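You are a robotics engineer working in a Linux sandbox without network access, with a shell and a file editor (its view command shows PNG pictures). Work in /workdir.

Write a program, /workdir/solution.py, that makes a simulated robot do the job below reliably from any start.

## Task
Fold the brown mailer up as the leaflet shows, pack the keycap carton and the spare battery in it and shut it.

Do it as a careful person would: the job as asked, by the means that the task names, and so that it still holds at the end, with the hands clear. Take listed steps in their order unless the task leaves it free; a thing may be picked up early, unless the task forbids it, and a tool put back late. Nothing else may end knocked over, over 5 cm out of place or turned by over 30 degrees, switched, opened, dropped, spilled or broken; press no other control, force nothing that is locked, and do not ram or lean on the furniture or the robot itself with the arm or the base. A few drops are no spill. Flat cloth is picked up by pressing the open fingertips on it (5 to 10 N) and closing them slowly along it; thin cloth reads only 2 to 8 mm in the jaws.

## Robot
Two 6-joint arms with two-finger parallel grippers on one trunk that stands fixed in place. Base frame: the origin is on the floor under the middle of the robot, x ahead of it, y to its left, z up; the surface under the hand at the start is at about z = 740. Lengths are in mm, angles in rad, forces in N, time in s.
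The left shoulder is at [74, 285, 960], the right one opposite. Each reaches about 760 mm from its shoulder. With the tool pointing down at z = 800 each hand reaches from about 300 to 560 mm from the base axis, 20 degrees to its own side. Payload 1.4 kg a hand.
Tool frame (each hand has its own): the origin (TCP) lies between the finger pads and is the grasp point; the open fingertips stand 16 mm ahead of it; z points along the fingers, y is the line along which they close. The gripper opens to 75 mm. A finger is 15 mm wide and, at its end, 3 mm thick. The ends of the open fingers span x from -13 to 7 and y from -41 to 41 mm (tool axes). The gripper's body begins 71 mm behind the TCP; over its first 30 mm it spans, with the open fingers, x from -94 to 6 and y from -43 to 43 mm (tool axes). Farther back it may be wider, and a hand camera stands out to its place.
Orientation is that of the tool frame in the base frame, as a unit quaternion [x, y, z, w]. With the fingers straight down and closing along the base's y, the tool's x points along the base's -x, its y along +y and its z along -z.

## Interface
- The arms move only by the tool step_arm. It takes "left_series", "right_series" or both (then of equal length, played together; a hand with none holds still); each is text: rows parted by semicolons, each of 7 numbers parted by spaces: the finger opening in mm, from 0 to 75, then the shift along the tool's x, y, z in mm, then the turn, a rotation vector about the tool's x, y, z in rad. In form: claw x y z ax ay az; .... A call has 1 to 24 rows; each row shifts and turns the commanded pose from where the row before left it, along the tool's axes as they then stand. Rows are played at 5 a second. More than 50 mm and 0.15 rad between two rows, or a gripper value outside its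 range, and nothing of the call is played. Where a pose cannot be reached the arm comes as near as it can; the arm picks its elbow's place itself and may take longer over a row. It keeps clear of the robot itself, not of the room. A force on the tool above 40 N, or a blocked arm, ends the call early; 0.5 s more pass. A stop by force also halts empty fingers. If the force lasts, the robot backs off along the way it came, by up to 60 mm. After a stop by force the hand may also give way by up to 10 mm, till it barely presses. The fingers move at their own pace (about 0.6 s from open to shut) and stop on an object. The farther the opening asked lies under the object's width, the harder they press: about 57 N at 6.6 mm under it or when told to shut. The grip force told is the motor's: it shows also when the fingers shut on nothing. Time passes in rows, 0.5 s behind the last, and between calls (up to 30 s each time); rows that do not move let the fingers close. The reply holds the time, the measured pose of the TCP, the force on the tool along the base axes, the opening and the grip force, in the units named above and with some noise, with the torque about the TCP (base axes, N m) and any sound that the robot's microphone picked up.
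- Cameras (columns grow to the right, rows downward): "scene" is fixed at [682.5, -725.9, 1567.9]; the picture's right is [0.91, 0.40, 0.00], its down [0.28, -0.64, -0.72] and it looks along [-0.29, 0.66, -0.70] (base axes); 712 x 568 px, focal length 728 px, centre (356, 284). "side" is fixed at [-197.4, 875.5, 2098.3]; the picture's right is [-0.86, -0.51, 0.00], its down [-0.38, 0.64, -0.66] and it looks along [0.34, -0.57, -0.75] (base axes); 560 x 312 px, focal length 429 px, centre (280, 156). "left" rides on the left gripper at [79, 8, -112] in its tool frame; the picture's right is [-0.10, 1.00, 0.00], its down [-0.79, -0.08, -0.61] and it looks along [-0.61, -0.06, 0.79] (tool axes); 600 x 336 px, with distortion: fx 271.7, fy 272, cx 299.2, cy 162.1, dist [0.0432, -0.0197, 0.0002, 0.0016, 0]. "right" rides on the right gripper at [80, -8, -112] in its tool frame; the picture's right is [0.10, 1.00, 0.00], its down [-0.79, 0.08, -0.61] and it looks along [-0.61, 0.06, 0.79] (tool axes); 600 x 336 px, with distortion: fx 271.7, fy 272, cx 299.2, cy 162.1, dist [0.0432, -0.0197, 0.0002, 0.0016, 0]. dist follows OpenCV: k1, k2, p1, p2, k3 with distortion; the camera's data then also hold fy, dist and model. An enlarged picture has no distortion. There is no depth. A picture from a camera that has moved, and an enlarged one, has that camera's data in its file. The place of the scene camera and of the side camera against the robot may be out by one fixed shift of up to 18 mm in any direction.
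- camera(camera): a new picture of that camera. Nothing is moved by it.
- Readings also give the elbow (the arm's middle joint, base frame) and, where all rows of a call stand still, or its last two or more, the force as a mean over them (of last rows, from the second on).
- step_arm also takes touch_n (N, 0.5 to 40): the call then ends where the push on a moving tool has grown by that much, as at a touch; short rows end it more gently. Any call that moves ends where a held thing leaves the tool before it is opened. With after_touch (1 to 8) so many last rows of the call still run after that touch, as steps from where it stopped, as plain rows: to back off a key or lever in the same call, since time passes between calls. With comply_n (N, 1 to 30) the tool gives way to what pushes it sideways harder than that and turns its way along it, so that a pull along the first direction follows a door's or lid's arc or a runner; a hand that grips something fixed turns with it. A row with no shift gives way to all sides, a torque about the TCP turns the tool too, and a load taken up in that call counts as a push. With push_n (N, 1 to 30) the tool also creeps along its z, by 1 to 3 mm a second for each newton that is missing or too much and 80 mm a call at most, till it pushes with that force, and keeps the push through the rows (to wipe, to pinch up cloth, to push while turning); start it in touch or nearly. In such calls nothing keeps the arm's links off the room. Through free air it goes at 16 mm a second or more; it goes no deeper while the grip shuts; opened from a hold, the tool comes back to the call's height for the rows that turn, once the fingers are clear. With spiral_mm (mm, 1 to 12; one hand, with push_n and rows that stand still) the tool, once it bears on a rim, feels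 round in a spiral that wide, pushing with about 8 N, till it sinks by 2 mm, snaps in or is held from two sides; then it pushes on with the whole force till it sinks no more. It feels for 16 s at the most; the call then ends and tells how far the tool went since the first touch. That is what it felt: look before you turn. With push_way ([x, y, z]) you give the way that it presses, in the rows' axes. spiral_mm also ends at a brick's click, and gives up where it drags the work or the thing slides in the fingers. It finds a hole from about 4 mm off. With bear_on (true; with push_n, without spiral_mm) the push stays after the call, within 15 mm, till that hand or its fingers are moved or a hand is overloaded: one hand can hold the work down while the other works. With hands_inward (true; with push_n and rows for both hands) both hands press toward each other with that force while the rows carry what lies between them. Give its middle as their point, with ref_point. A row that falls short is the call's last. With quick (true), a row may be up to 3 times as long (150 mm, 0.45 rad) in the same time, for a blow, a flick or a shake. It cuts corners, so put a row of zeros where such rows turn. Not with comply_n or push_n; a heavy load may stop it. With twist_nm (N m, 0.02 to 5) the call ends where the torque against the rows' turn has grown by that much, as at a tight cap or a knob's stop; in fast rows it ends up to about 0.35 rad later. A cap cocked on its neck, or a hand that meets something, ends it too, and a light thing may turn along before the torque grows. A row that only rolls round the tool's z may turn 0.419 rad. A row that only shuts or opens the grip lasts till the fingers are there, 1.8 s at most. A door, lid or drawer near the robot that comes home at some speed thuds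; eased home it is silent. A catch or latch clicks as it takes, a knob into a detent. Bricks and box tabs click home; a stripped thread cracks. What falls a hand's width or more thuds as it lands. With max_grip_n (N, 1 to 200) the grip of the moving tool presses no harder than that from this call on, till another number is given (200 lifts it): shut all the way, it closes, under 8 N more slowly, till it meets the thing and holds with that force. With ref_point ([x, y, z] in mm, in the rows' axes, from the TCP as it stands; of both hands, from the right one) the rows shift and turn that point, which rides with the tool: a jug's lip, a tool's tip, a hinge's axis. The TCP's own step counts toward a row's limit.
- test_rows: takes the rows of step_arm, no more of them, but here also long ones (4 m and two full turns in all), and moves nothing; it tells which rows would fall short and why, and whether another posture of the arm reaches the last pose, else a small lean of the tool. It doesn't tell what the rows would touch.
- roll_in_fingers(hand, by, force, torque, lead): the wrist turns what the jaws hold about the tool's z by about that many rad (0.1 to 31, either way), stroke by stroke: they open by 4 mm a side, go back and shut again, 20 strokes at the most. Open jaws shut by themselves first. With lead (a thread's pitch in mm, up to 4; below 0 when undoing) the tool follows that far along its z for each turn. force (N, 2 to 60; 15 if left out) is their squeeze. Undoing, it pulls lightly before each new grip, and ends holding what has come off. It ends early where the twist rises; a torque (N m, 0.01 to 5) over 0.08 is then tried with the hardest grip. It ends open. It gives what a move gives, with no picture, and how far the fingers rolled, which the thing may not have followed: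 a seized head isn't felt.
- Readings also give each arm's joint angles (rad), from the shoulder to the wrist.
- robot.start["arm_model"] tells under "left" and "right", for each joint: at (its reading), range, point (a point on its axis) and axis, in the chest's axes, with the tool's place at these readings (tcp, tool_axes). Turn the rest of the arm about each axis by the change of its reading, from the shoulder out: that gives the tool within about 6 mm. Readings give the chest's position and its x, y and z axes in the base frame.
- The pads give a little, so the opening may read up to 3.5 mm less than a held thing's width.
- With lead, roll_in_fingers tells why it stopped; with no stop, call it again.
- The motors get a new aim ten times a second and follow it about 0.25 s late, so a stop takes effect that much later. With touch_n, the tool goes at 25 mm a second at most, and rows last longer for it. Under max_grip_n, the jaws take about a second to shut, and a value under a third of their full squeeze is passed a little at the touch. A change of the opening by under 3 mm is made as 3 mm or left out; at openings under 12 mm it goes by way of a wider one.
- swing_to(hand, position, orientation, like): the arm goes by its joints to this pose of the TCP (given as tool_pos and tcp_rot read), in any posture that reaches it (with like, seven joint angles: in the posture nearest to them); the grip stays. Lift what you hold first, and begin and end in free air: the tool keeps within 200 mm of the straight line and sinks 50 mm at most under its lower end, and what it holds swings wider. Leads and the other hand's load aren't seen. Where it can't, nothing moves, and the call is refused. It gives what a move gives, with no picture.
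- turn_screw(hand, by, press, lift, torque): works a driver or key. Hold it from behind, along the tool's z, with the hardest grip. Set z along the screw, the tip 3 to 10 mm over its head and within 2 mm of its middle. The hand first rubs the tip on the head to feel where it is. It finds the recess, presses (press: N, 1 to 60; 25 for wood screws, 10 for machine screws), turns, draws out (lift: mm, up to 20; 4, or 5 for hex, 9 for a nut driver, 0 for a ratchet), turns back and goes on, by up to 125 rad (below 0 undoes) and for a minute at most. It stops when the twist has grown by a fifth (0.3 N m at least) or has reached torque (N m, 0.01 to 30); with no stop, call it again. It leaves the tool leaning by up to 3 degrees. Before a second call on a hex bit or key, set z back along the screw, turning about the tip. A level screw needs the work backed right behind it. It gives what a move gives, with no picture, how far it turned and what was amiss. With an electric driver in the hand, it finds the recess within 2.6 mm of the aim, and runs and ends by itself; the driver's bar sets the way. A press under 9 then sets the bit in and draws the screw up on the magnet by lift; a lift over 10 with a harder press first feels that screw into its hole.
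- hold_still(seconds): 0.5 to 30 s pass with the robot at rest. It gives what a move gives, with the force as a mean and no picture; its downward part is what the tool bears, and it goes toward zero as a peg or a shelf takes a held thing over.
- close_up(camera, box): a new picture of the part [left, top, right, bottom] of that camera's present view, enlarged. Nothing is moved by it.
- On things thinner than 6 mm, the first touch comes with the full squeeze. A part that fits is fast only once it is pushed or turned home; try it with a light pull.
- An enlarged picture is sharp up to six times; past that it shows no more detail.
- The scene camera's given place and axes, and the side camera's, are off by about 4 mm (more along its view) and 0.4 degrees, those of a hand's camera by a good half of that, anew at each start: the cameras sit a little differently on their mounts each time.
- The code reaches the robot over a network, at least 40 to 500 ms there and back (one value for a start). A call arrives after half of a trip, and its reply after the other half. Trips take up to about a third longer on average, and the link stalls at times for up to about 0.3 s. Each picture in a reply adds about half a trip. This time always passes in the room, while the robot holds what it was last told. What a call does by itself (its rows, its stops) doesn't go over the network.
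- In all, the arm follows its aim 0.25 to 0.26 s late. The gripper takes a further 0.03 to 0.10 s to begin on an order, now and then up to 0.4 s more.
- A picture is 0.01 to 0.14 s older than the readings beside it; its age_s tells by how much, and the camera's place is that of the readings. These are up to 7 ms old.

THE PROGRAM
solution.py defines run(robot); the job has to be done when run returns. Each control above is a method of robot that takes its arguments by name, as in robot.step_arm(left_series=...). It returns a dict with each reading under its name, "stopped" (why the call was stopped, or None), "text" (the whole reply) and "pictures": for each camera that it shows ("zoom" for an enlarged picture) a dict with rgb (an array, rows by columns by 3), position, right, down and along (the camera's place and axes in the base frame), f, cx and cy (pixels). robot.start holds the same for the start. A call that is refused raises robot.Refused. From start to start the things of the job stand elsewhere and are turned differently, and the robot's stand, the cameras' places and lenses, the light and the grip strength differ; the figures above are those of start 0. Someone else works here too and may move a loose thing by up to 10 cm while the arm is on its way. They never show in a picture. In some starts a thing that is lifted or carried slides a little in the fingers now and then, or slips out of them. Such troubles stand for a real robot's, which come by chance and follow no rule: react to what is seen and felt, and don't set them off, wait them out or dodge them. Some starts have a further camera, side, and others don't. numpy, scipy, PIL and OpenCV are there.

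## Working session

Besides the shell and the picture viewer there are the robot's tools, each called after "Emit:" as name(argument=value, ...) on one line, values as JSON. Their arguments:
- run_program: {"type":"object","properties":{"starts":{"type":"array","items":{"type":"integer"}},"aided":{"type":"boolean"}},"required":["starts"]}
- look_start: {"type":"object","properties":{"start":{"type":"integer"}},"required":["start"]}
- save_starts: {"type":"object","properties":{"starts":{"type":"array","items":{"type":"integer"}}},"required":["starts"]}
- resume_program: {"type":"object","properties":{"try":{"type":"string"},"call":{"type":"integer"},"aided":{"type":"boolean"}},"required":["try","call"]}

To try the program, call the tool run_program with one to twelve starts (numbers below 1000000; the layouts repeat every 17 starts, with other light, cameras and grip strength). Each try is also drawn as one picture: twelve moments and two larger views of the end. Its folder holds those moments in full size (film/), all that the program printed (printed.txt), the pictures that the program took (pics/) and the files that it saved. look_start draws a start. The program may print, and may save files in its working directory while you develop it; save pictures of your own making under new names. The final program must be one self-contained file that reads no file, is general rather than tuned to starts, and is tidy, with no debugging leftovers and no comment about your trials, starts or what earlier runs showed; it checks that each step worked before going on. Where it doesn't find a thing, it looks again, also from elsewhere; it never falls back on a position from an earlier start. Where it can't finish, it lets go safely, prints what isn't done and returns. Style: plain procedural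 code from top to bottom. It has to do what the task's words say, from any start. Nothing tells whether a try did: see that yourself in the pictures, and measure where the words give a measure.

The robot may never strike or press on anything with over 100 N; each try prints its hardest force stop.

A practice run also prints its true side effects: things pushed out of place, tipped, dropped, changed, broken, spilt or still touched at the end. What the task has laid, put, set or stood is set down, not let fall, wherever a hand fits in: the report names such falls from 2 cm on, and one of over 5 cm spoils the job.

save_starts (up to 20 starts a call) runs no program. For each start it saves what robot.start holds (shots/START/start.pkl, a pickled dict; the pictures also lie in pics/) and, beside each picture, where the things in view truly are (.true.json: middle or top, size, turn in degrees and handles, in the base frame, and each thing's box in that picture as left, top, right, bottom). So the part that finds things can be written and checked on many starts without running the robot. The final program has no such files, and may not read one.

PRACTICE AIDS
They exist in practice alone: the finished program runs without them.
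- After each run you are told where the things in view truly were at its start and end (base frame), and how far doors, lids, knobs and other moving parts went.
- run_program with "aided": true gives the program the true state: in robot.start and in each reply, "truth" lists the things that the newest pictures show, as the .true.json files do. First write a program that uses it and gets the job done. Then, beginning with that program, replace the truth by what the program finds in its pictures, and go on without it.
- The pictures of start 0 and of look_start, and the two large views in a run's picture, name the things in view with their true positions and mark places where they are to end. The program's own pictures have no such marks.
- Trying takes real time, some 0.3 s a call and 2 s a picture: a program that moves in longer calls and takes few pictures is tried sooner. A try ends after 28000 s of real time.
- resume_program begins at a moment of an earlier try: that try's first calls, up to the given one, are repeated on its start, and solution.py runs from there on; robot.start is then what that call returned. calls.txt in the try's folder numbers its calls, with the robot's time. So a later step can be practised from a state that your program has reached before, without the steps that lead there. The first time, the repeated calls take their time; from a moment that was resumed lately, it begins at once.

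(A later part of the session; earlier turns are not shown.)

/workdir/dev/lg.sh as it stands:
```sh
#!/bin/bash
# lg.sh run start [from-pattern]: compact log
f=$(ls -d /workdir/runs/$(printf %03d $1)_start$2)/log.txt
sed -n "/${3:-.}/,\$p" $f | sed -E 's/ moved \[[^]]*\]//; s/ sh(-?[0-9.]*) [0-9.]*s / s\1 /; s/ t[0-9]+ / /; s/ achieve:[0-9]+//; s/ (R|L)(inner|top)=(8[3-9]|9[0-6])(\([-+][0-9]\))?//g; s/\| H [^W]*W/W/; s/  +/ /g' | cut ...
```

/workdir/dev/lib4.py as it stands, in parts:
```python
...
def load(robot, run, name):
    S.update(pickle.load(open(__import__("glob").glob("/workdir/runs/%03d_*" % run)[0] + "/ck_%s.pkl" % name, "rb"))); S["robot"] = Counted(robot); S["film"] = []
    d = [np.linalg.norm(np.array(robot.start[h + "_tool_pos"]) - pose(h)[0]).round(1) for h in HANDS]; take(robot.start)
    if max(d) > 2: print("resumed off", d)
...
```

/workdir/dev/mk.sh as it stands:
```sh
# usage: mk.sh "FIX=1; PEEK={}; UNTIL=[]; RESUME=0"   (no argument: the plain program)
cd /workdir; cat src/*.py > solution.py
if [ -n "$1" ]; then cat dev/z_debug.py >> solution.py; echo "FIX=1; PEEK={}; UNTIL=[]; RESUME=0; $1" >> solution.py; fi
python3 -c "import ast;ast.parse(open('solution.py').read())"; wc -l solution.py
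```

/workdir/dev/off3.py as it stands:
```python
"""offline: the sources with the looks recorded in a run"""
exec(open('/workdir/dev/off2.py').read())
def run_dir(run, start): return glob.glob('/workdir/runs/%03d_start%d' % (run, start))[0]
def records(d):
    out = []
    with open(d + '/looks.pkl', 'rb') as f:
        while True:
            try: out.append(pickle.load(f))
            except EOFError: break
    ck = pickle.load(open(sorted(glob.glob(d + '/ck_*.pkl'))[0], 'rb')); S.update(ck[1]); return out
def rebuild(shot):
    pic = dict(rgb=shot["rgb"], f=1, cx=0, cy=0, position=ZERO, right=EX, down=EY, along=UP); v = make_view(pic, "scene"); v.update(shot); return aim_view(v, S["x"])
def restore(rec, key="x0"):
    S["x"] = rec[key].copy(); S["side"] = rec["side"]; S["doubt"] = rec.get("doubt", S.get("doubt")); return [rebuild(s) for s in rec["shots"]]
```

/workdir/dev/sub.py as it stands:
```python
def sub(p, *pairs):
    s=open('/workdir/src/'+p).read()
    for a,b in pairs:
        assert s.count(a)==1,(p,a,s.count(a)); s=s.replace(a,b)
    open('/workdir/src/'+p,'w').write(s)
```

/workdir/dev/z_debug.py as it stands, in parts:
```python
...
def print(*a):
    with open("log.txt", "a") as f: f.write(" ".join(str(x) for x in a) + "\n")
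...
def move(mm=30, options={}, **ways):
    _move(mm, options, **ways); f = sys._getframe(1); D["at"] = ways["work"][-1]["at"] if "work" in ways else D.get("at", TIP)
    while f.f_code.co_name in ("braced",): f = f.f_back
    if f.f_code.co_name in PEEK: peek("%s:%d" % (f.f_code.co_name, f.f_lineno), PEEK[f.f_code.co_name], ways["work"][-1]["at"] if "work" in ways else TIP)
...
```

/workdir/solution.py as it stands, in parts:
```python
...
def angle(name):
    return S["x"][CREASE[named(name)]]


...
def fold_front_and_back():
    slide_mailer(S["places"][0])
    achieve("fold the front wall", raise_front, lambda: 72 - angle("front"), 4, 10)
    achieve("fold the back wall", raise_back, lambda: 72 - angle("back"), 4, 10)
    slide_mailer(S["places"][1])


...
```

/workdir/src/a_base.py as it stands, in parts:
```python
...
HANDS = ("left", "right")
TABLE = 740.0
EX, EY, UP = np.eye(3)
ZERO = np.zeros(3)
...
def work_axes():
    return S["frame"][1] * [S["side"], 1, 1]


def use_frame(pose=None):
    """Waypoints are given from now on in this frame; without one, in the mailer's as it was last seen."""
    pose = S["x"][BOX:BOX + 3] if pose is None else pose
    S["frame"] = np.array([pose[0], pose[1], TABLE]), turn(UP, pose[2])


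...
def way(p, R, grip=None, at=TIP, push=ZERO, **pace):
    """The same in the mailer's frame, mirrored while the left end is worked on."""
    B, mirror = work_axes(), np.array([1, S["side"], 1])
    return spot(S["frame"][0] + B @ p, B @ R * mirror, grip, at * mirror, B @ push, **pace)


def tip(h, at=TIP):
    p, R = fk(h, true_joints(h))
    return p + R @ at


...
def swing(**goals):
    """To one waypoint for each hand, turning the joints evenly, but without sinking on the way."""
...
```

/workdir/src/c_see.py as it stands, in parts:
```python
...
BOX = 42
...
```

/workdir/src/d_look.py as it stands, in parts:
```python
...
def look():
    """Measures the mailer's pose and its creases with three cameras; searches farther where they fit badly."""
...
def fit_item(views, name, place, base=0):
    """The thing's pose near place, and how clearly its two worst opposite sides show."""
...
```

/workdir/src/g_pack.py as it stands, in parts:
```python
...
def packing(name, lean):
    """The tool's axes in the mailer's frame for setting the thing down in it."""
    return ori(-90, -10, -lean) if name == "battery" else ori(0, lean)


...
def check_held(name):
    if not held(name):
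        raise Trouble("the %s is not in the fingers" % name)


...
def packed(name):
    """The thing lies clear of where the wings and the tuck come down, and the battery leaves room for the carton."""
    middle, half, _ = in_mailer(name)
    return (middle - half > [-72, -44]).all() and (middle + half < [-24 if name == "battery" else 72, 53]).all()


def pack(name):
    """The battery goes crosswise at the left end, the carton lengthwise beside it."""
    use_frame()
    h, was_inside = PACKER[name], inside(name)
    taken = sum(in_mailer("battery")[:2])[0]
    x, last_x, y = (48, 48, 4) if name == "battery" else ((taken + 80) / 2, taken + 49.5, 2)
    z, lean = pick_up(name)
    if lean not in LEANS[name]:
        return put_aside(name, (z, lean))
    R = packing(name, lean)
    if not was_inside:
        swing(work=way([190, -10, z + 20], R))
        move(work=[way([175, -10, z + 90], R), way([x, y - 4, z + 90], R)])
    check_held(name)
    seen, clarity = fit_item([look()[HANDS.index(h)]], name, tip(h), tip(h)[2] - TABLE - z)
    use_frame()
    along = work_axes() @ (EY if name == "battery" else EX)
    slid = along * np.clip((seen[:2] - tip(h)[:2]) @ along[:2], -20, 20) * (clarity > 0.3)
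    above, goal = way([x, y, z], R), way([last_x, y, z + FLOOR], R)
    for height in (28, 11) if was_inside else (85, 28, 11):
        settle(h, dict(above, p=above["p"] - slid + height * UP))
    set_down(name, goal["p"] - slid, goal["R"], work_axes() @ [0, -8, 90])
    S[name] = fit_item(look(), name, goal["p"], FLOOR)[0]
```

```bash
cd /workdir; cat src/d_look.py; for s in 18 21 25 30 33; do echo "#### $s"; grep -nE "^==|moving|stopp|Stop|slipped|sliding|:  *[a-z]|done t" runs/090_start$s/log.txt | grep -v "^.*look" | cut -c1-130 | tr '\n' '|' ; echo; done
```

```text
def photograph(camera):
    """A view from a hand's camera, or the part of the scene camera's view that holds the mailer."""
    if camera != "scene":
        return make_view(call("camera", camera=hand(camera))["pictures"][hand(camera)], hand(camera))
    wide, middle = aim_view(S["scene"], S["x"]), np.r_[S["x"][BOX:BOX + 2], TABLE + 50]
    size = np.array(wide["dark"].shape[::-1])
    half = size * min(0.5, 240 * wide["f"][0] / np.linalg.norm(middle - wide["eye"]) / size[1])
    centre = np.clip(project(wide, middle)[0], half, size - half)
    box = np.clip([centre - half, centre + half], 0, size).ravel().tolist()
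    return make_view(call("close_up", camera=camera, box=box)["pictures"]["zoom"], camera)


def pose_grid(pose, shifts, turns):
    return pose + np.stack(np.meshgrid(shifts, shifts, turns), -1).reshape(-1, 3)


def carry_all(points, pose, poses):
    """The points as they ride along from pose to each of the poses."""
    (c, s), (x, y) = cos_sin(poses[:, 2:] - pose[2]), (points[:, :2] - pose[:2]).T
    return np.dstack([poses[:, :1] + c * x - s * y, poses[:, 1:2] + s * x + c * y, points[:, 2] + 0 * c])


def search_pose(views, span, step, reach):
    """Moves the estimate to the place within span mm where the edges fit best."""
    pose, count = S["x"][BOX:BOX + 3], int(span / step)
    poses = pose_grid(pose, step * np.arange(-count, count + 1), step / 3 * np.arange(-count, count + 1))
    score = -0.1 * np.linalg.norm((poses - pose) * [1, 1, 3], axis=1)
    for view in views:
        _, points, along = visible_edges(S["x"], view["eye"])
        points, along = points[::3], along[::3]
        for yaw in np.unique(poses[:, 2]):
            these, middle = poses[:, 2] == yaw, np.r_[pose[:2], yaw]
            runs = np.diff([project(view, carry(p, pose, middle))[0] for p in (points, points + along)], axis=0)[0]
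            uv, ok = project(view, carry_all(points, pose, poses[these]))
            score[these] += (evidence(view, reach)[(direction_bin(runs), *pixel(view, uv))] * ok).sum(1)
    S["x"][BOX:BOX + 3] = poses[score.argmax()]


def search_creases(views, ranges):
    """Tries the creases through their ranges, from the floor outward: first a crease together with the next one, then each alone."""
    names = sorted(ranges, key=NAMES.index)
    pairs = [[PANELS[name][0], name] for name in names if PANELS[name][0] in ranges and name.split()[-1] not in ("ear", "wing")]
    rounds = [(pair, 5, 8) for pair in pairs] + [([name], 3, 4) for name in names if name not in sum(pairs, [])]
    for group, step, reach in sorted(rounds, key=lambda round: NAMES.index(round[0][-1])) + [([name], 2, 3) for name in names]:
        names = [name for name in names if name not in group]
        counted = 1 - CARRIED[:, [NAMES.index(name) - 1 for name in names]].max(1, initial=0)
        slots, x, scores = [CREASE[name] for name in group], S["x"].copy(), []
        tried = np.dstack(np.meshgrid(*[np.arange(ranges[name][0], ranges[name][1] + 1, step) for name in group])).reshape(-1, len(group))
        for x[slots] in tried:
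            scores.append(agreement(views, x, reach)[0] @ counted)
        S["x"][slots] = tried[(scores - 0.05 * abs(tried - S["x"][slots]).sum(1)).argmax()]


def named(name):
    return name if name in CREASE else ("right " if S["side"] > 0 else "left ") + name


def angle(name):
    return S["x"][CREASE[named(name)]]


def expect(angles):
    for name, value in angles.items():
        S["x"][CREASE[named(name)]] = value


def share(views):
    """From -1 to 1: how well the views bear the estimate out."""
    total, count = agreement(views, S["x"])
    return total.sum() / (count.sum() + 20)


def suspect(ranges):
    """Notes creases that the next look has to search for, each with the range that it may be in."""
    S["ranges"].update({named(name): span for name, span in ranges.items()})


def measure(views, ranges):
    """Fits the expected shape, and the one found by searching the doubtful creases; keeps what the pictures bear out better."""
    believed, results = S["x"].copy(), []
    for doubtful in ({}, {name: span for name, span in ranges.items() if name not in S["locked"]})[:1 + bool(ranges)]:
        S["x"] = believed.copy()
        search_creases(views, doubtful)
        fit(views, np.r_[3, 3, 1, [0.05 if name in S["locked"] else 3 if abs(angle(name)) > 2 else 0.5 for name in CREASE]])
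        results.append((agreement(views, S["x"])[0].sum(), S["x"].copy()))
    S["x"] = max(results, key=lambda result: result[0])[1]


def glance(ranges, camera="work"):
    """Measures creases with one hand's camera alone."""
    measure([photograph(camera)], {named(name): span for name, span in ranges.items()})


def look():
    """Measures the mailer's pose and its creases with three cameras; searches farther where they fit badly."""
    views, believed, results = [photograph(camera) for camera in ("left", "right", "scene")], S["x"].copy(), []
    for spans in ([(24, 4, 4)], [(130, 10, 9), (12, 3, 3)]):
        S["x"] = believed.copy()
        for span in spans:
            search_pose(views, *span)
        measure(views, S["ranges"])
        results.append((share(views), S["x"].copy()))
        if results[-1][0] > 0.4:
            break
    (S["match"], S["x"]), S["ranges"] = max(results, key=lambda result: result[0]), {}
    return views


# ---------------------------------------------------------------- the things to be packed

ITEMS = {"battery": (70, 38, 18), "carton": (95, 50, 17)}
FLOOR = 3


def item_tone(view, name):
    """How far each pixel's colour is from the table's toward the orange battery's or the green carton's, up to 1."""
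    if name not in view:
        red = cv2.GaussianBlur(view["colour"][..., 1], (0, 0), 1)
        red -= np.median(red[(view["tint"] > 0.3) & ~view["dark"]])
        view[name] = np.clip(red / 1.8 if name == "battery" else -red / 1.6, 0, 1)
    return view[name]


def behind_wall(eye, points):
    """Whether the line of sight to these points inside the mailer misses its opening."""
    crossing = points + (eye - points) * (TABLE + 63 - points[..., 2:]) / (eye - points)[..., 2:]
    return (abs(carry(crossing, S["x"][BOX:BOX + 3], ZERO)[..., :2]) > [77, 50]).any(-1)


def item_scores(view, name, poses, base, margin):
    """For each pose and side of the thing, how much more its colour shows just inside its outline than outside."""
    length, width, height = ITEMS[name]
    out = np.repeat([EX, EY, -EX, -EY], 9, 0)
    rim = (out + cross(UP, out) * np.tile(np.linspace(-0.8, 0.8, 9), 4)[:, None]) * [length / 2, width / 2, 0]
    inner, outer = [carry_all(rim + out * d, ZERO, poses) for d in (-margin, margin)]
    hides_foot = ((view["eye"] - inner) * (outer - inner)).sum(2, keepdims=True) < 0
    tones = []
    for points in (inner, outer):
        points = points + UP * (TABLE + base + height * hides_foot)
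        uv, ok = project(view, points, hands=False)
        if base == FLOOR:
            ok &= ~behind_wall(view["eye"], points)
        tones.append(np.where(ok, sample(item_tone(view, name), uv), np.nan))
    return np.nan_to_num(tones[0] - tones[1]).reshape(-1, 4, 9).mean(2)


def fit_item(views, name, place, base=0):
    """The thing's pose near place, and how clearly its two worst opposite sides show."""
    pose, turns = np.r_[place[:2], 0], np.arange(0, 180, 10)
    for step in (6, 2, 0.7):
        poses = pose_grid(pose, step * np.arange(-4, 5), turns)
        sides = np.array([item_scores(view, name, poses, base, max(step, 2.5)) for view in views])
        best = sides.sum((0, 2)).argmax()
        pose, turns = poses[best], step * np.arange(-3, 4) / 2
    return pose, sides[:, best].max(0).reshape(2, 2).mean(0).min()


def find_item(views, name, base=0):
    """Searches the table within reach for the thing; None where it does not show."""
    grid, votes, found = table_grid(base + 12, 5), 0, []
    for view in views:
        uv, ok = project(view, grid, hands=False)
        votes = votes + ok * (sample(item_tone(view, name), uv) > 0.85)
    votes = cv2.GaussianBlur(votes.astype(np.float32), (0, 0), 3) * (grid[..., 0] > 90) * (grid[..., 0] < 720)
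    for _ in range(3):
        place = grid.reshape(-1, 3)[votes.argmax()]
        votes *= np.linalg.norm(grid - place, axis=2) > 60
        found.append(fit_item(views, name, place, base))
    pose, clarity = max(found, key=lambda candidate: candidate[1])
    return pose if clarity > 0.4 else None


#### 18
1:== survey #0 t0|3:== handle battery put_aside #27 t48|7:== handle carton put_aside #48 t86|9:== slide_mailer  17 #51 t86|15:   #96 stopped in row 12 (left hand): the force on the tool passed its limit at 40 N (the readings are from after the stop); th|16:sliding the mailer: stopped in row 12 (left hand): the force on the tool passed its limit at 40 N (the readings are from after |19:   #108 stopped in row 10 (left hand): the force on the tool passed its limit at 40 N (the readings are from after the stop); t|20:sliding the mailer: stopped in row 10 (left hand): the force on the tool passed its limit at 40 N (the readings are from after |24:== achieve fold the front wall R #125 t213|27:== achieve fold the back wall R #143 t261|32:== slide_mailer  6 #160 t318|35:== achieve fold the ears R #179 t350|37:== achieve fold the ears L #195 t394|39:== achieve lock the side wall R #211 t440|41:   #233 heard: click, click|43:== achieve lock the side wall L #240 t512|45:   #258 heard: click, click|47:== handle battery pack #265 t569|54:== handle carton pack #297 t612|68:== achieve fold the lid's wing R #356 t684|70:== achieve fold the lid's wing L #368 t712|72:== achieve shut the lid L #380 t740|84:   #414 stopped in row 1 (right hand): the held thing left the tool; the commanded pose is now the measured one|85:   #416 stopped in row 1 (right hand): the held thing left the tool; the commanded pose is now the measured one|90:done t828 calls 434 real 1267|
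#### 21
1:== survey #0 t0|3:== handle battery put_aside #27 t38|4:== handle carton put_aside #27 t38|6:== slide_mailer  17 #30 t38|12:== achieve fold the front wall R #78 t111|15:== achieve fold the back wall R #96 t156|21:== slide_mailer  6 #113 t211|24:== achieve fold the ears R #130 t238|26:== achieve fold the ears L #146 t280|28:== achieve lock the side wall R #162 t323|32:   #215 heard: click, click|34:== achieve lock the side wall L #221 t464|36:   #240 heard: click, click|38:== handle battery pack #246 t518|45:== handle carton pack #275 t556|81:== achieve fold the lid's wing R #429 t731|83:== achieve fold the lid's wing L #441 t758|85:== achieve shut the lid L #453 t785|95:   #483 stopped in row 2 (right hand): the held thing left the tool; the commanded pose is now the measured one|102:done t864 calls 506 real 1383|
#### 25
1:== survey #0 t0|3:== handle battery put_aside #27 t46|4:== handle carton put_aside #27 t46|9:== slide_mailer  17 #51 t81|10:   #54 stopped in row 8 (left hand): the force on the tool passed its limit at 40 N (the readings are from after the stop); the|11:sliding the mailer: stopped in row 8 (left hand): the force on the tool passed its limit at 40 N (the readings are from after t|14:   #66 stopped in row 8 (left hand): the force on the tool passed its limit at 40 N (the readings are from after the stop); the|15:sliding the mailer: stopped in row 8 (left hand): the force on the tool passed its limit at 40 N (the readings are from after t|20:== achieve fold the front wall R #94 t156|23:== achieve fold the back wall R #112 t205|28:== slide_mailer  6 #129 t265|31:== achieve fold the ears R #150 t303|33:== achieve fold the ears L #166 t349|35:== achieve lock the side wall R #182 t397|37:   #204 heard: click, click|39:== achieve lock the side wall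 L #211 t473|41:   #229 heard: click, click|43:== handle battery pack #236 t532|51:== handle carton pack #267 t578|65:== achieve fold the lid's wing R #331 t665|67:== achieve fold the lid's wing L #343 t695|70:== achieve shut the lid L #355 t725|79:   #383 stopped in row 2 (right hand): the held thing left the tool; the commanded pose is now the measured one|82:   #388 stopped in row 2 (right hand): the held thing left the tool; the commanded pose is now the measured one|84:   #392 stopped in row 1 (right hand): the held thing left the tool; the commanded pose is now the measured one|89:done t823 calls 410 real 1212|
#### 30
1:== survey #0 t0|3:== handle battery put_aside #27 t44|7:== handle carton put_aside #48 t72|9:== slide_mailer  17 #51 t72|10:   #54 stopped in row 10 (right hand): the force on the tool passed its limit at 40 N (the readings are from after the stop); t|11:sliding the mailer: stopped in row 10 (right hand): the force on the tool passed its limit at 40 N (the readings are from after|14:   #66 stopped in row 8 (right hand): the force on the tool passed its limit at 40 N (the readings are from after the stop); th|15:sliding the mailer: stopped in row 8 (right hand): the force on the tool passed its limit at 40 N (the readings are from after |18:   #78 stopped in row 9 (right hand): the force on the tool passed its limit at 40 N (the readings are from after the stop); th|19:sliding the mailer: stopped in row 9 (right hand): the force on the tool passed its limit at 40 N (the readings are from after |25:== achieve fold the front wall R #105 t151|28:== achieve fold the back wall R #123 t195|34:== slide_mailer  6 #140 t250|36:== achieve fold the ears R #151 t267|38:== achieve fold the ears L #167 t308|40:== achieve lock the side wall R #183 t351|42:   #206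 heard: click, click|44:== achieve lock the side wall L #212 t420|46:   #230 heard: click, click|48:== handle battery pack #237 t472|55:== handle carton pack #271 t511|90:== achieve fold the lid's wing R #416 t652|92:== achieve fold the lid's wing L #428 t677|94:== achieve shut the lid L #440 t704|106:   #474 stopped in row 1 (right hand): the held thing left the tool; the commanded pose is now the measured one|111:done t781 calls 493 real 1162|
#### 33
1:== survey #0 t0|3:== handle battery put_aside #27 t44|4:== handle carton put_aside #27 t44|6:== slide_mailer  17 #30 t44|8:   #44 stopped in row 14 (right hand): the force on the tool passed its limit at 40 N (the readings are from after the stop); th|9:sliding the mailer: stopped in row 14 (right hand): the force on the tool passed its limit at 40 N (the readings are from after |14:== achieve fold the front wall R #74 t121|17:== achieve fold the back wall R #92 t170|24:== slide_mailer  6 #118 t242|27:== achieve fold the ears R #138 t278|29:== achieve fold the ears L #154 t323|31:== achieve lock the side wall R #170 t370|33:   #192 heard: click, click|35:== achieve lock the side wall L #199 t444|37:   #217 heard: click, click|39:== handle battery pack #224 t502|49:== handle carton pack #274 t577|77:== achieve fold the lid's wing R #395 t726|79:== achieve fold the lid's wing L #407 t755|82:== achieve shut the lid L #419 t785|93:   #451 stopped in row 1 (right hand): the held thing left the tool; the commanded pose is now the measured one|95:   #454 stopped in row 2 (right hand): the held thing left the tool; the commanded pose is now the measured one|96:   #456 stopped in row 1 (right hand): the held thing left the tool; the commanded pose is now the measured one|97:   #457 stopped in row 1 (right hand): the held thing left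 the tool; the commanded pose is now the measured one|102:done t880 calls 475 real 1337|
```

```bash
cd /workdir; W=130 dev/lg.sh 90 21 "handle battery pack" | sed -n '1,/wing/p' | grep -v "look" ; W=130 dev/lg.sh 90 33 "handle battery pack" | sed -n '1,/wing/p' | grep -v "look"; W=130 dev/lg.sh 90 25 "handle battery pack" | sed -n '1,/wing/p' | grep -v "look"
```

```text
== handle battery pack #246 t518
 item20 #248 locate:1341 battery [318.9 322.7 55. ] clar 0.73 err [ 2.6 -0.7 0.2] z 9 tilt 0 
 item22 #260 pack:1461 battery [382. 45.3 3. ] clar 0.69 err [ 1.8 0.9 -0.8] z 102 tilt 8 
 item24 #270 pack:1469 battery [379.7 45.8 3. ] clar 0.68 err [-0.5 0.4 -0.8] z 12 tilt 0 
== handle carton pack #275 t556
 item26 #277 locate:1341 carton [ 391.7 -377.7 19. ] clar 0.96 err [-2.6 1.9 0.2] z 8 tilt 0 
 item28 #288 pack:1461 carton [377.7 -21.3 91. ] clar 0.65 err [-0.6 2.3 0.2] z 102 tilt 2 
 item30 #303 pack:1469 carton [379.3 -28.6 90. ] clar 0.53 err [-2. -0.9 -0.8] z 11 tilt 0 
 item33 #312 locate:1341 carton [379.3 -28. 90. ] clar 0.53 err [-2. -0.3 -0.8] z 11 tilt 0 
 item35 #321 pack:1461 carton [378.7 -21.3 90. ] clar 0.65 err [-1.5 5.3 0.2] z 23 tilt 0 
 item37 #333 pack:1469 carton [380. -31.3 90. ] clar 0.49 err [-1.3 -0.7 -0.8] z 11 tilt 0 
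 lag [-0. 0. 3.] [5. 2. 1.]
 item40 #342 locate:1341 carton [380. -29.3 90. ] clar 0.52 err [-1.3 1.3 -0.8] z 11 tilt 0 
 item42 #352 pack:1461 carton [382.1 -22. 91. ] clar 0.48 err [-0.2 6.6 0.2] z 22 tilt 0 
 item44 #364 pack:1469 carton [379.7 -32. 92. ] clar 0.52 err [-0.6 0.6 1.2] z 11 tilt 0 
 item47 #373 locate:1341 carton [379.7 -32. 90. ] clar 0.53 err [-0.6 0.6 -0.8] z 11 tilt 0 
 item49 #382 pack:1461 carton [381. -22.4 90. ] clar 0.47 err [-0.3 8.2 0.2] z 23 tilt 0 
 item51 #393 pack:1469 carton [379.8 -34.9 91. ] clar 0.51 err [-1.4 -0.3 0.2] z 11 tilt 0 
 item54 #402 locate:1341 carton [379.8 -33.6 90. ] clar 0.53 err [-1.4 1. -0.8] z 11 tilt 0 
 item56 #412 pack:1461 carton [379.2 -36.1 90. ] clar 0.49 err [-1. -1.5 0.2] z 21 tilt 0 
 item58 #424 pack:1469 carton [378.9 -21.5 90. ] clar 0.91 err [-1.4 0.1 0.2] z 11 tilt 0 
== achieve fold the lid's wing R #429 t731
== handle battery pack #224 t502
 item18 #226 locate:1341 battery [256. 243. 22.] clar 0.86 err [-7.4 -3.8 -0.3] z 9 tilt 0 
 item19 #240 locate:1341 battery [370.7 326.7 0. ] clar 0.76 err [-8.7 -2.1 -0.3] z 9 tilt 0 
 item21 #247 locate:1341 battery [370.7 327.4 0. ] clar 0.74 err [-8.7 -1.4 -0.3] z 9 tilt 0 
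 item23 #258 pack:1461 battery [384.7 47.4 0. ] clar 0.67 err [ 1.2 -0.4 -1.3] z 99 tilt 9 
 item25 #269 pack:1469 battery [383.3 48.1 1. ] clar 0.75 err [-3.2 0.3 -0.3] z 12 tilt 0 
== handle carton pack #274 t577
 item27 #276 locate:1341 carton [ 444. -432.6 23. ] clar 0.96 err [9.6 2.6 0.7] z 8 tilt 0 
 item29 #286 pack:1461 carton [379.3 -23.2 91. ] clar 0.73 err [-0.1 1. 0.7] z 99 tilt 1 
 item31 #298 pack:1469 carton [384.1 -24.9 90. ] clar 0.50 err [-1.4 -0.7 -0.3] z 11 tilt 0 
 item34 #307 locate:1341 carton [384.1 -24.9 90. ] clar 0.50 err [-1.4 -0.7 -0.3] z 11 tilt 0 
 item36 #317 pack:1461 carton [383.8 -20.7 90. ] clar 0.57 err [-0.7 3.5 -0.3] z 25 tilt 0 
 item38 #329 pack:1469 carton [383.4 -24.4 90. ] clar 0.51 err [-1. 0.8 -0.3] z 11 tilt 0 
 item41 #338 locate:1341 carton [383.4 -25.1 90. ] clar 0.51 err [-1. 0.1 -0.3] z 11 tilt 0 
 item43 #347 pack:1461 carton [383.6 -16.8 89. ] clar 0.50 err [ 0.2 7.4 -1.3] z 21 tilt 0 
 item45 #360 pack:1469 carton [382.8 -28.4 90. ] clar 0.50 err [-1.6 0.8 -0.3] z 11 tilt 0 
 item48 #369 locate:1341 carton [382.8 -28.4 90. ] clar 0.50 err [-1.6 0.8 -0.3] z 11 tilt 0 
 item50 #377 pack:1461 carton [382.8 -19.1 91. ] clar 0.50 err [-0.6 9.1 0.7] z 23 tilt 0 
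 item52 #390 pack:1469 carton [384.6 -28.4 90. ] clar 0.50 err [-1.8 0.8 -0.3] z 11 tilt 0 
== achieve fold the lid's wing R #395 t726
== handle battery pack #236 t532
 item20 #238 locate:1341 battery [385. 333.7 108. ] clar 0.73 err [-1.3 -0.2 -0.6] z 9 tilt 0 
 item22 #250 pack:1461 battery [377.5 48. 2. ] clar 0.63 err [ 1.2 0.1 -0.6] z 97 tilt 10 
 item24 #262 pack:1469 battery [381.7 47.1 2. ] clar 0.73 err [-0.6 0.2 -0.6] z 12 tilt 0 
 lag [-1. 0. -1.] [-2. 0. -4.]
== handle carton pack #267 t578
 item26 #269 locate:1341 carton [ 370. -380. -1.] clar 0.95 err [ 3.7 0.1 -0.6] z 8 tilt 0 
 item28 #280 pack:1461 carton [374.9 -19.3 91. ] clar 0.65 err [-0.4 2.8 0.4] z 99 tilt 1 
 item30 #296 pack:1469 carton [381. -27.4 90. ] clar 0.92 err [-0.3 -2.3 -0.6] z 11 tilt 0 
 item33 #305 locate:1341 carton [381. -27.4 90. ] clar 0.96 err [-0.3 -2.3 -0.6] z 11 tilt 0 
 item35 #315 pack:1461 carton [380.6 -24. 90. ] clar 0.65 err [-0.7 1.1 -0.6] z 22 tilt 0 
 item37 #326 pack:1469 carton [381.1 -25. 90. ] clar 0.91 err [-0.2 -0.9 -0.6] z 11 tilt 0 
== achieve fold the lid's wing R #331 t665
```

```bash
cd /workdir; cat src/h_shut.py
```

```text
# ---------------------------------------------------------------- shutting

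WING_FOLDED = 87


def fold_wing(attempt):
    """One finger of the open hand folds the wing far over, while the other one backs the lid."""
    (Q, t), (c, s), peak = panel("lid"), cos_sin(68), 160 + 4 * attempt

    def on_lid(x, z, grip, push=ZERO, up=44, yaw=15, back=0, **pace):
        R = Q @ turn(-EY, yaw) @ turn(-EX, back) @ frame([-s, -c, 0], np.array([c, -s, 0]))
        return way(Q @ [x, 115 + up, 1.5 + z] + t, R, grip, fingertip(R, Q[:, 2], grip / 2), Q @ push, on_pad=True, **pace)

    def behind(angle, grip, push, off, skew=0, r=40, **more):
        radial, across = swung(EX, angle)
        point = 76.7 * EX + r * radial - off * across
        return on_lid(point[0], point[2], grip, push * swung(EX, angle + skew)[1], **more)

    def braced(*ways):
        ways = [dict(w, rows=w.get("rows", 4)) for w in ways]
        move(work=ways, hold=[brace(-(work_axes().T @ w["push"]) * [0.8, 0.8, 0] - UP, w["rows"]) for w in ways])

    suspect({"lid": LID_BACK, "wing": (0, 120)})
    move(hold=hold_down(np.array([-6, -8, 19]), ori(180, -30, -16), 75), work=[way([200, 0, 130], ori(0, 35, -5), 50)])
    move(work=[on_lid(175, 10, 50, up=90, yaw=30), on_lid(160, -15, 50, up=65, yaw=30, back=12), on_lid(122, -22, 50, yaw=30, back=12, mm=15)])
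    braced(behind(0, 50, 1, 11, 45, 43, yaw=30, back=12, rows=2), behind(18, 50, 4, 4, 40, yaw=30, back=12),
           behind(35, 50, 4.2, 3, 30, yaw=30, back=12), behind(55, 50, 4, 3, 20, yaw=25, back=8))
    grip, end = 52 * cos_sin(peak - 15)[1] + 3, 52 * swung(EX, peak)[0]
    braced(behind(90, 54, 3.8, 1.5), behind(120, 50, 4, 1.5, -20, up=48), on_lid(43, 33, grip + 4, [-3.5, 0, -1], 52),
           on_lid(69.7 + end[0], end[2] - 0.5, grip, [-1.5, 0, 0], 55, rows=3))
    wait(3)
    braced(on_lid(42, 48, 60, up=55), on_lid(62, 63, 72, up=55, rows=3))
    move(work=[on_lid(110, 68, 72, up=58), on_lid(165, 56, 66, up=85)])
    move(hold=let_go(75), work=[way([200, 0, 130], ori(0, 35, -5), 0)])
    expect({"wing": 90, "lid": angle("lid") - 1})


WIDE, TUCKED = 130, 116
# As the lid comes down: how far it stands open, how far from their creases the fingers touch the tuck and the lid,
# how far the fingertip stands off the lid, the hand's lean, and its push toward the back.
CLOSING = np.array([(18, 23, 65, 0, 45, 1.3), (31, 30, 65, 0, 45, 1.3), (45, 35, 65, 0, 50, 0.6), (60, 39, 65, 0, 55, 0),
                    (85, 40, 76, 0, 55, 0), (100, 41, 84, 0, 55, -0.2), (WIDE, 42, 88, 9, 55, -0.8)])


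def astride(opening, down=3, up=0, off=0, tuck=TUCKED, **pace):
    """One fingertip of the right hand on the tuck and the other one on the lid, which stands open by opening."""
    on_tuck, on_lid, clear, lean, push = [np.interp(opening, CLOSING[:, 0], column) for column in CLOSING.T[1:]]
    (along_lid, across_lid), (along_tuck, across_tuck) = swung(-EY, opening), swung(-EY, opening - tuck)
    front = 105 * along_lid + on_tuck * along_tuck + 1.5 * across_tuck
    span = on_lid * along_lid + (clear + off) * across_lid - front
    z = ori(0, lean, min(-3, -np.degrees(np.arctan2(span[2], span[1]))))[:, 2]
    span[0] = -(span @ z) / z[0]
    R, grip = frame(z, cross(-span, z)), min(75, np.linalg.norm(span))
    return way(front + [24, 53, 62.5 + up], R, grip, fingertip(R, -EY, grip / 2) + 6.5 * EX, down * np.array([0, push / 3, -1]), on_pad=True, **pace)


def fold_tuck():
    """The left hand pinches the tuck and bends it forward, leaning the lid back; the right hand takes it over."""
    (c, s), now = cos_sin(46), 90 - angle("lid")
    square, first = frame([-s, -c, 0], np.array([c, -s, 0])), np.clip(angle("tuck"), now - 98, now - 14)

    def pinch(opening, tuck, grip, down=0, back=0, out=0, r=38, **pace):
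        poses = folded(dict(back=90, lid=90 - opening, tuck=tuck))
        Q, t = poses["tuck"]
        at = TIP + square.T @ (out * square[:, 2] - r * EY)
        return way(Q @ [14, 220, 1.5] + t, Q @ square, grip, at, poses["lid"][0] @ [0, -down, -back], **pace)

    S["side"], steadied = -1, first < 35
    parked, leant = way([-170, 20, 150], ori(180, -40, -10), 50), ori(180, -28, -12)
    move(hold=hold_down(np.array([-32, -8, 19]), leant, 75) if steadied else [parked], work=[way([150, -10, 170], ori(0, 40, -10), 50)])
    move(work=[pinch(now, first + 9 * steadied, 50, out=80), pinch(now, first, 50, mm=15)])
    move(work=[pinch(now, first, 0, rows=5), pinch(now, first, 0, rows=3)])
    if not 1 < gap("work") < 4:
        raise Trouble("the tuck is not between the fingers")
    move(work=[pinch(now + 4, first + 12 * steadied, 0, 3, 1, rows=3), pinch(WIDE, max(first, 54), 0, 4, 2, rows=6)])
    if steadied:
        move(hold=let_go(25) + [way([-72, -14, 95], leant), parked])
    move(work=[pinch(WIDE, TUCKED, 0, 4, 1.8, rows=10)])
    expect({"lid": 90 - WIDE, "tuck": TUCKED})
    ease = [pinch(WIDE, TUCKED, 0, 1, 1.2, rows=5)]
    leave = [pinch(WIDE, TUCKED, 16, rows=4), pinch(WIDE, TUCKED - 2, 16, r=70, out=15, mm=12), pinch(WIDE, 100, 16, r=77, out=50)]
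    S["side"] = 1
    move(work=[way([130, 50, 190], ori(0, 50, -5)), astride(WIDE, 0, 35, 14), astride(WIDE, 0, 10, 10, mm=15)])
    move(work=[astride(WIDE, 2.3, off=2, rows=5)], hold=ease)
    move(work=[astride(WIDE, 2.7, off=2, rows=4)], hold=leave[:1])
    trim("right")
    move(work=[astride(WIDE, rows=2)], hold=leave[1:])


def push_tuck_in():
    """The tuck has sprung out of a half shut lid: a fingertip pushes it toward the hinge, while the other hand holds the mailer."""
    now, first = 90 - angle("lid"), angle("tuck")
    toward = -work_axes() @ swung(-EY, now - 24)[0]
    move(hold=[way([-130, -20, 140], ori(230, -20, -15))] + hold_down(np.array([-86, -10, 64]), ori(270, -22, -20), 60),
         work=[way([130, -20, 190], ori(0, 45, -5), 70), astride(now, 0, 35, 14, first), astride(now, 0, 6, 14, first, mm=12)])
    parts = np.linspace(0.2, 1, 5)
    move(work=[dict(astride(now, 0, 0, 14, first + (TUCKED - first) * t), push=3 * t * toward, rows=3) for t in parts],
         hold=[brace(-2 * t * EY, 3) for t in parts])
    for opening in np.linspace(now, 19, int(now / 7)):
        move(8, work=[dict(astride(opening), push=2.5 * toward - 1.5 * UP)])
        trim("right")
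    move(hold=let_go(60), work=[astride(19, rows=5)])


def lower_lid():
    """The right hand brings the lid down, keeping the tuck bent, while the left hand's camera watches."""
    move(hold=[way([-150, -20, 150], ori(195, -24, -5), 75)])
    for opening in (121, 110, 100, 90, 80, 71, 63, 56, 49, 42, 36, 30, 24, 19):
        trim("right")
        move(8, work=[astride(opening)])
        expect({"lid": 88 - opening})
        suspect({"lid": (-42, max(95 - opening, 20))})
        if opening > 33:
            glance({"lid": (64 - opening, 99 - opening), "tuck": (72, 141)}, "left")
            use_frame()
            if angle("tuck") < 103 or angle("lid") < 72 - opening:
                raise Trouble("the lid or its tuck does not follow the fingers")


def shut_lid(attempt):
    S["side"] = 1
    R = work_axes().T @ astride(24)["R"]

    def on_lid(opening, push=0, up=0, **pace):
        along, across = swung(-EY, opening)
        return way([24, 53, 62.5 + up] + 65 * along + 1.5 * across, R, 75, fingertip(R, EY, 37.5) + 6.5 * EX, -push * across, on_pad=True, **pace)

    suspect({"lid": (-42, 45), "tuck": (0, 111)})
    opening = 90 - angle("lid")
    if opening > 85:
        fold_tuck()
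    try:
        if opening > 85:
            lower_lid()
        elif opening > 30:
            push_tuck_in()
        else:
            move(work=[on_lid(opening, up=50), on_lid(opening, up=5, mm=12)])
        suspect({"lid": (-42, 93)})
        for opening in np.linspace(min(opening, 17), 0, 4):
            trim("right")
            move(6, work=[on_lid(opening, 3, rows=8 if S["grip"]["right"] < 70 else None)])
        move(work=[on_lid(0, 10)])
        wait(10 + 5 * attempt)
        expect({"lid": 90, "tuck": 90, "left wing": 90, "right wing": 90})
    finally:
        S["trim"]["right"] = np.zeros(6)
        p, R = tip("right"), fk("right", S["q"]["right"])[1]
        move(10, work=[spot(p, R, 75, rows=4), spot(p + 30 * UP, R), spot(p + 50 * UP - 70 * R[:, 2], R, mm=30)])
        S["trail"] = []
```

```bash
cd /workdir; cat > dev/t23.py <<'E'
import sys,pickle,glob,numpy as np
np.set_printoptions(precision=1,suppress=True,linewidth=200)
def recs(p):
    f=open(p,'rb')
    while 1:
        try: yield pickle.load(f)
        except EOFError: return
run=int(sys.argv[1])
for s in sys.argv[2:]:
    print('##',s)
    for i,r in enumerate(recs('runs/%03d_start%s/looks.pkl'%(run,s))):
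        if r['kind']!='item' or not r['base']: continue
        T=r['truth']; b=T['brown mailer']; t=T[{"battery": "spare battery", "carton": "keycap carton"}[r['tag']]]
        def rel(p,c,yaw):
            a=np.radians(yaw); d=np.array(p[:2])-c[:2]; return np.array([d[0]*np.cos(a)+d[1]*np.sin(a),-d[0]*np.sin(a)+d[1]*np.cos(a)])
        x=r['x']; BOX=len(x)-19-1
        import re
        bx=x[int(open('dev/BOX').read()):][:3]
        print(i,r['tag'],'base %.0f'%r['base'],'aim',rel(r['place'],bx,bx[2]),'seen',rel(r['result'][0],bx,bx[2]),'true',rel(t['centre'],np.array(b['centre']),b['yaw']),'yaw %.0f'%((t['yaw']-b['yaw']+45)%90-45))
E
grep -n "^BOX\|^SLOT\|BOX =" src/*.py; python3 - <<'E'
exec(open('/workdir/src/a_base.py').read()+open('/workdir/src/b_model.py').read()+open('/workdir/src/c_see.py').read())
open('/workdir/dev/BOX','w').write(str(BOX)); print(BOX)
E
python3 dev/t23.py 90 18 21 25 30 33 | grep -v "base 3 aim.*XX" | head -90
```

```text
src/b_model.py:29:SLOTS = [[(sx * x, sy * y) for x, y in ((79.6, 17.2), (84.3, 17.2), (84.3, 39.8), (79.6, 39.8))][::-sx * sy] for sx in (-1, 1) for sy in (-1, 1)]
src/c_see.py:5:SLOT = {"left": 0, "right": 18, "scene": 36}
src/c_see.py:6:BOX = 42
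42
## 18
25 battery base 89 aim [-50.3  -2.7] seen [-51.7   2. ] true [-52.  -1.] yaw 2
27 battery base 3 aim [-47.1   4. ] seen [-49.    1.2] true [-50.    1.1] yaw 3
31 carton base 89 aim [23.8 -3.2] seen [21.8 -2. ] true [25.  -1.6] yaw 0
33 carton base 3 aim [19.6  2. ] seen [24.3  1.4] true [24.   1.4] yaw 0
36 carton base 3 aim [24.3  1.4] seen [25.   1.4] true [24.   1.4] yaw 0
38 carton base 12 aim [25.4  0.8] seen [27.4  2.2] true [22.9  3.4] yaw 0
40 carton base 3 aim [19.5  2.1] seen [15.5  3.3] true [15.9  3.3] yaw 1
## 21
22 battery base 91 aim [-47.7  -1. ] seen [-47.5   4.3] true [-47.    1.8] yaw 3
24 battery base 3 aim [-48.2   4. ] seen [-48.2   2. ] true [-48.    1.8] yaw 3
28 carton base 91 aim [23.6 -1.7] seen [18.9 -1.6] true [21.  -1.4] yaw 0
30 carton base 3 aim [21.7  2. ] seen [26.3 -0.1] true [25.   1.6] yaw 0
33 carton base 3 aim [26.  0.] seen [25.4  0. ] true [25.   1.6] yaw 0
35 carton base 12 aim [26.4  0.1] seen [19.  -0.5] true [24.   0.6] yaw -1
37 carton base 3 aim [21.2  2.4] seen [28.6  1. ] true [28.   1.5] yaw 0
40 carton base 3 aim [28.1  1.2] seen [26.1  1.2] true [28.   1.5] yaw 0
42 carton base 13 aim [26.4  3. ] seen [19.1  3.1] true [26.   2.5] yaw 0
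44 carton base 3 aim [20.1  2.1] seen [28.1  0.7] true [28.   0.5] yaw 0
47 carton base 3 aim [27.2  0.8] seen [27.2  0.8] true [28.   0.5] yaw 0
49 carton base 12 aim [28.2  1.7] seen [17.7  1.9] true [26.   1.5] yaw -1
51 carton base 3 aim [18.3  2.2] seen [29.   0.8] true [28.   1.5] yaw 0
54 carton base 3 aim [28.   1.1] seen [26.7  1.1] true [28.   1.5] yaw 0
56 carton base 13 aim [29.4  0.2] seen [29.4  0.2] true [28.   0.5] yaw -1
58 carton base 3 aim [17.6  2.3] seen [14.9  0.3] true [15.   0.7] yaw -1
## 25
22 battery base 87 aim [-49.5  -2.1] seen [-48.2  -2.2] true [-48.  -4.] yaw 2
24 battery base 3 aim [-48.1   3.9] seen [-47.4   1.9] true [-47.   2.] yaw 2
28 carton base 87 aim [25.2 -4.7] seen [18.5 -5.4] true [22. -5.] yaw 0
30 carton base 3 aim [21.8  2.1] seen [26.5  0.8] true [24.  1.] yaw 0
33 carton base 3 aim [26.1  0.8] seen [26.1  0.8] true [24.  1.] yaw 0
35 carton base 13 aim [23.3  1.6] seen [22.5  0.2] true [24.  1.] yaw 0
37 carton base 3 aim [21.9  2.2] seen [23.9  0.9] true [23.  1.] yaw 0
## 30
22 battery base 86 aim [-49.8  -1.9] seen [-49.2   0.1] true [-48.9  -3.9] yaw 2
24 battery base 3 aim [-48.   4.] seen [-47.3   2. ] true [-48.    1.2] yaw 3
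28 carton base 88 aim [29.3 -4.1] seen [29.3 -4.1] true [27.9 -3.5] yaw -1
30 carton base 3 aim [23.7  2. ] seen [25.1  1.9] true [24.   2.6] yaw 0
33 carton base 3 aim [25.2  1.8] seen [25.2  2.5] true [24.   2.6] yaw 0
35 carton base 14 aim [27.1  1.8] seen [26.4  1.8] true [23.   1.6] yaw 0
37 carton base 3 aim [27.4  1.8] seen [26.  -0.9] true [26.  -0.5] yaw 0
40 carton base 3 aim [26.2 -0.9] seen [26.2 -0.9] true [26.  -0.5] yaw 0
42 carton base 12 aim [25.4  0.7] seen [17.4  0.2] true [24.   0.6] yaw 0
44 carton base 3 aim [23.2  1.7] seen [28.5  0.2] true [29.  -0.5] yaw 0
47 carton base 3 aim [28.3  0.2] seen [29.7  0.1] true [29.  -0.5] yaw 0
49 carton base 14 aim [29.8  0.8] seen [30.4  0.1] true [29.   0.5] yaw 0
51 carton base 3 aim [23.3  2. ] seen [25.3  2. ] true [24.   1.6] yaw -1
54 carton base 3 aim [25.2  1.8] seen [25.2  1.8] true [24.   1.6] yaw -1
56 carton base 11 aim [25.5  4.1] seen [23.5  4.1] true [24.1  3.6] yaw -1
58 carton base 3 aim [23.  2.] seen [21.7  0.7] true [21.   0.6] yaw -1
## 33
23 battery base 87 aim [-48.7  -3.2] seen [-48.    2.1] true [-48.   -1.8] yaw 1
25 battery base 3 aim [-48.   4.] seen [-48.7   0.7] true [-48.    1.2] yaw 1
29 carton base 90 aim [24.4 -4.1] seen [23.1 -3.4] true [24.1 -4.6] yaw 0
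31 carton base 3 aim [21.1  2.1] seen [25.1  1.4] true [24.   1.4] yaw 0
34 carton base 3 aim [25.   1.2] seen [25.   1.2] true [24.   1.4] yaw 0
36 carton base 16 aim [26.1  1.8] seen [20.8  1. ] true [24.   0.4] yaw 0
38 carton base 3 aim [21.3  2. ] seen [24.6  0.7] true [25.   0.4] yaw 0
41 carton base 3 aim [24.5  0.8] seen [25.2  0.8] true [25.   0.4] yaw 0
43 carton base 12 aim [24.9  0.8] seen [16.9  0.8] true [24.  -1.6] yaw 0
45 carton base 3 aim [19.6  1.9] seen [26.9 -0.1] true [27.  -0.5] yaw 0
48 carton base 3 aim [26.1 -0.3] seen [26.1 -0.3] true [27.  -0.5] yaw 0
50 carton base 13 aim [25.6 -0.5] seen [16.9 -0.5] true [26.  -1.5] yaw 0
52 carton base 3 aim [17.3  2.1] seen [24.6  1.4] true [24.   1.4] yaw 0
```

```bash
cd /workdir; python3 - <<'E'
exec(open('dev/sub.py').read())
sub('g_pack.py',
('''(middle - half > [-72, -44]).all() and (middle + half < [-24 if name == "battery" else 72, 53]).all()''',
 '''(middle - half > [-73, -44]).all() and (middle + half < [-24 if name == "battery" else 73, 53]).all()'''),
('''(48, 48, 4) if name == "battery" else ((taken + 80) / 2, taken + 49.5, 2)''','''(48, 48.5, 4) if name == "battery" else ((taken + 78) / 2, taken + 46, 2)'''),
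('''    R = packing(name, lean)
    if not was_inside:
        swing(work=way([190, -10, z + 20], R))
        move(work=[way([175, -10, z + 90], R), way([x, y - 4, z + 90], R)])
    check_held(name)
    seen, clarity = fit_item([look()[HANDS.index(h)]], name, tip(h), tip(h)[2] - TABLE - z)
    use_frame()
    along = work_axes() @ (EY if name == "battery" else EX)
    slid = along * np.clip((seen[:2] - tip(h)[:2]) @ along[:2], -20, 20) * (clarity > 0.3)
''','''    R, slid = packing(name, lean), ZERO
    if not was_inside:
        swing(work=way([190, -10, z + 20], R))
        move(work=[way([175, -10, z + 90], R), way([x, y - 4, z + 90], R)])
        check_held(name)
        seen, clarity = fit_item([look()[HANDS.index(h)]], name, tip(h), tip(h)[2] - TABLE - z)
        use_frame()
        along = work_axes() @ (EY if name == "battery" else EX)
        slid = along * np.clip((seen[:2] - tip(h)[:2]) @ along[:2], -20, 20) * (clarity > 0.3)
'''))
E
W=220 dev/lg.sh 90 20 | head -40; for s in 18 21 25 30 33; do W=200 dev/lg.sh 90 $s "front wall" | sed -n 2,3p; done
```

```text
== survey #0 t0
 box [ 413.8 -112.9 -164.8] off [-7.2 1.1 0.2] joints [-1.1 0.3 0.2 2.1 -2.8 1.6] [ 0.8 -0.3 0.2 -1.2 0.9 1.8] items [281.3 125. 151. ] [ 294.7 -404.3 76. ]
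== handle battery put_aside #27 t45
 item0 #29 locate:1341 battery [280.6 123.7 150. ] clar 0.83 err [-3.2 -3.4 -0.2] z 9 tilt 0 
 item1 #42 locate:1341 battery [372. 330. 1.] clar 0.77 err [-3.8 -0.1 0.8] z 9 tilt 0 
 look2 #47 handle:1413 s0.56 box [ 414 -113 -165] err [ 0.1 -0.1 -0. ] 
== handle carton put_aside #47 t79
 look3 #50 make_room:1698 s0.57 box [ 414 -113 -165] err [ 0.1 -0.2 -0. ] 
== slide_mailer 17 #50 t79
 look4 #61 slide_mailer:977 s0.67 box [ 376 -14 -165] err [-1. -1.2 0.2] 
 look5 #71 slide_mailer:977 s0.62 box [ 354 -16 -135] err [-0.6 -1.1 0.7] 
 look6 #82 slide_mailer:977 s0.55 box [ 333 -34 -115] err [-1.5 -2.5 0.5] 
 look7 #93 slide_mailer:977 s0.49 box [332 -50 -99] err [-0.7 -1.4 0.1] 
 look8 #104 slide_mailer:977 s0.51 box [337 -57 -96] err [-0.2 -0.5 -0.1] 
== achieve fold the front wall R #104 t172
 look9 #113 raise_front:1070 s0.43 box [334 -57 -96] err [-2.4 -0.3 0. ] front=-0 W 40 -48 64 (-1.0 2.0 -3.5) g62 lag -15 40 15
fold the front wall: the front wall's edge slipped off the finger
 lag [ 2. -3. -1.] [ 1. -1. 4.]
 look10 #119 s0.51 box [335 -59 -96] err [-1.4 -2.1 -0.1] Rfe=0 front=-0 Lfe=0 
 look11 #128 raise_front:1070 s0.42 box [334 -58 -96] err [-2. -1.1 0.1] front=-0 W 41 -48 65 (-1.3 2.3 -4.5) g62 lag -14 40 15
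fold the front wall: the front wall's edge slipped off the finger
 lag [ 3. -0. -0.] [-2. -2. 4.]
 look12 #134 s0.54 box [335 -58 -96] err [-0.8 -0.9 -0. ] Rfe=0 front=-0 Lfe=0 
 look13 #143 raise_front:1070 s0.43 box [333 -57 -96] err [-2.6 -0.5 0.1] front=0 W 41 -49 65 (-2.0 3.0 -5.9) g62 lag -14 40 16
fold the front wall: the front wall's edge slipped off the finger
 look14 #149 s0.51 box [335 -58 -96] err [-0.3 -0.7 0. ] Rfe=0 front=0 Lfe=0 
 look15 #158 raise_front:1070 s0.43 box [333 -57 -96] err [-2.6 -1.5 0.1] front=0 W 42 -49 66 (-2.2 3.3 -6.5) g62 lag -13 39 17
fold the front wall: the front wall's edge slipped off the finger
 lag [ 1. -1. -1.] [-1. -0. 5.]
 look16 #164 s0.51 box [334 -58 -96] err [-1.5 -1.8 0. ] Rfe=0 front=0 Lfe=0 
Stopped: could not fold the front wall. Not done: the front and back walls, the ears, the side walls, packing, shutting the lid.
 peek17 #169 end box [-2 0] -0 W 116 -20 153 (0.1 1.0 -3.0) g8 lag 1 0 3
done calls 169 real 439
 look11 #134 raise_front:1070 s0.42 box [343 -61 -94] err [-0.8 0.1 -0.1] front=47 W 64 -92 46 (-1.6 6.4 -1.0) g63 lag 9 -4 -3
 look12 #143 s0.56 box [345 -62 -93] err [ 1.5 -0. -0.6] Rfe=-13 front=88 Lfe=-13 
 look6 #87 raise_front:1070 s0.14 box [337 -61 -95] err [-3.9 0. -1.4] front=52 W 58 -89 48 (-1.6 6.9 -2.6) g62 lag 3 -0 -1
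 look7 #96 s0.54 box [341 -61 -93] err [-0.4 0.4 -0. ] front=87 Lfe=-13 Rfe=-13 
 look8 #103 raise_front:1070 s0.19 box [342 -58 -94] err [-3.1 0.1 -1.1] front=59 W 59 -80 49 (-0.9 4.4 0.1) g63 lag 4 8 -1
 look9 #112 s0.54 box [346 -59 -93] err [-0.1 -0.6 -0.6] Lfe=-13 Rfe=-13 front=87 
 look9 #114 raise_front:1070 s0.36 box [342 -62 -92] err [-1.4 -0. -0.4] front=55 W 61 -86 47 (-0.9 5.2 0.2) g62 lag 6 3 -2
 look10 #123 s0.66 box [344 -62 -91] err [ 0.5 -0.1 0.5] Rfe=-9 front=86 Lfe=-9 
 look5 #83 raise_front:1070 s0.27 box [334 -62 -92] err [-4.1 0.6 -1.6] front=46 W 63 -92 46 (-0.8 6.0 -0.1) g62 lag 8 -4 -3
 look6 #92 s0.60 box [338 -62 -91] err [-0.2 -0.1 -0.1] Rfe=-11 front=86 Lfe=-11 
```

```bash
cd /workdir; bash dev/mk.sh 'FIX=0; PEEK=dict(catch_edge=("work",), raise_front=("work",)); UNTIL=["back wall"]; RESUME=90'; python3 - <<'E'
import re
s=open('/workdir/solution.py').read()
s=s.replace('raise_front, lambda: 72 - angle("front"), 4, 10)','raise_front, lambda: 72 - angle("front"), 1, 10)')
open('/workdir/solution.py','w').write(s)
E
cat dev/v.py
```

```text
1862 solution.py
"""v.py run start index... : the pictures of those records, with the estimate drawn in if an index ends with +"""
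exec(open('/workdir/dev/off3.py').read())
ims = []; R = None; a = sys.argv[1:]; run = int(a.pop(0))
for t in a:
    if t.endswith(":"): R = records(run_dir(run, int(t[:-1]))); continue
    t, _, pick = t.partition("/"); rec = R[int(t.rstrip("+"))]; V = restore(rec, "x")
    if pick: V = [V[int(c)] for c in pick]
    for v in V[-3:]:
        im = draw(v) if t.endswith("+") else np.ascontiguousarray(v["rgb"][:, :, ::-1]); cv2.putText(im, "%s %s" % (t, rec["tag"]), (5, 20), 0, .6, (0, 255, 255), 2); ims.append(im)
n = len(ims); montage(ims, 1 if n == 1 else 2 if n <= 4 else 3, 700 if n <= 2 else 600 if n <= 4 else 480)
```

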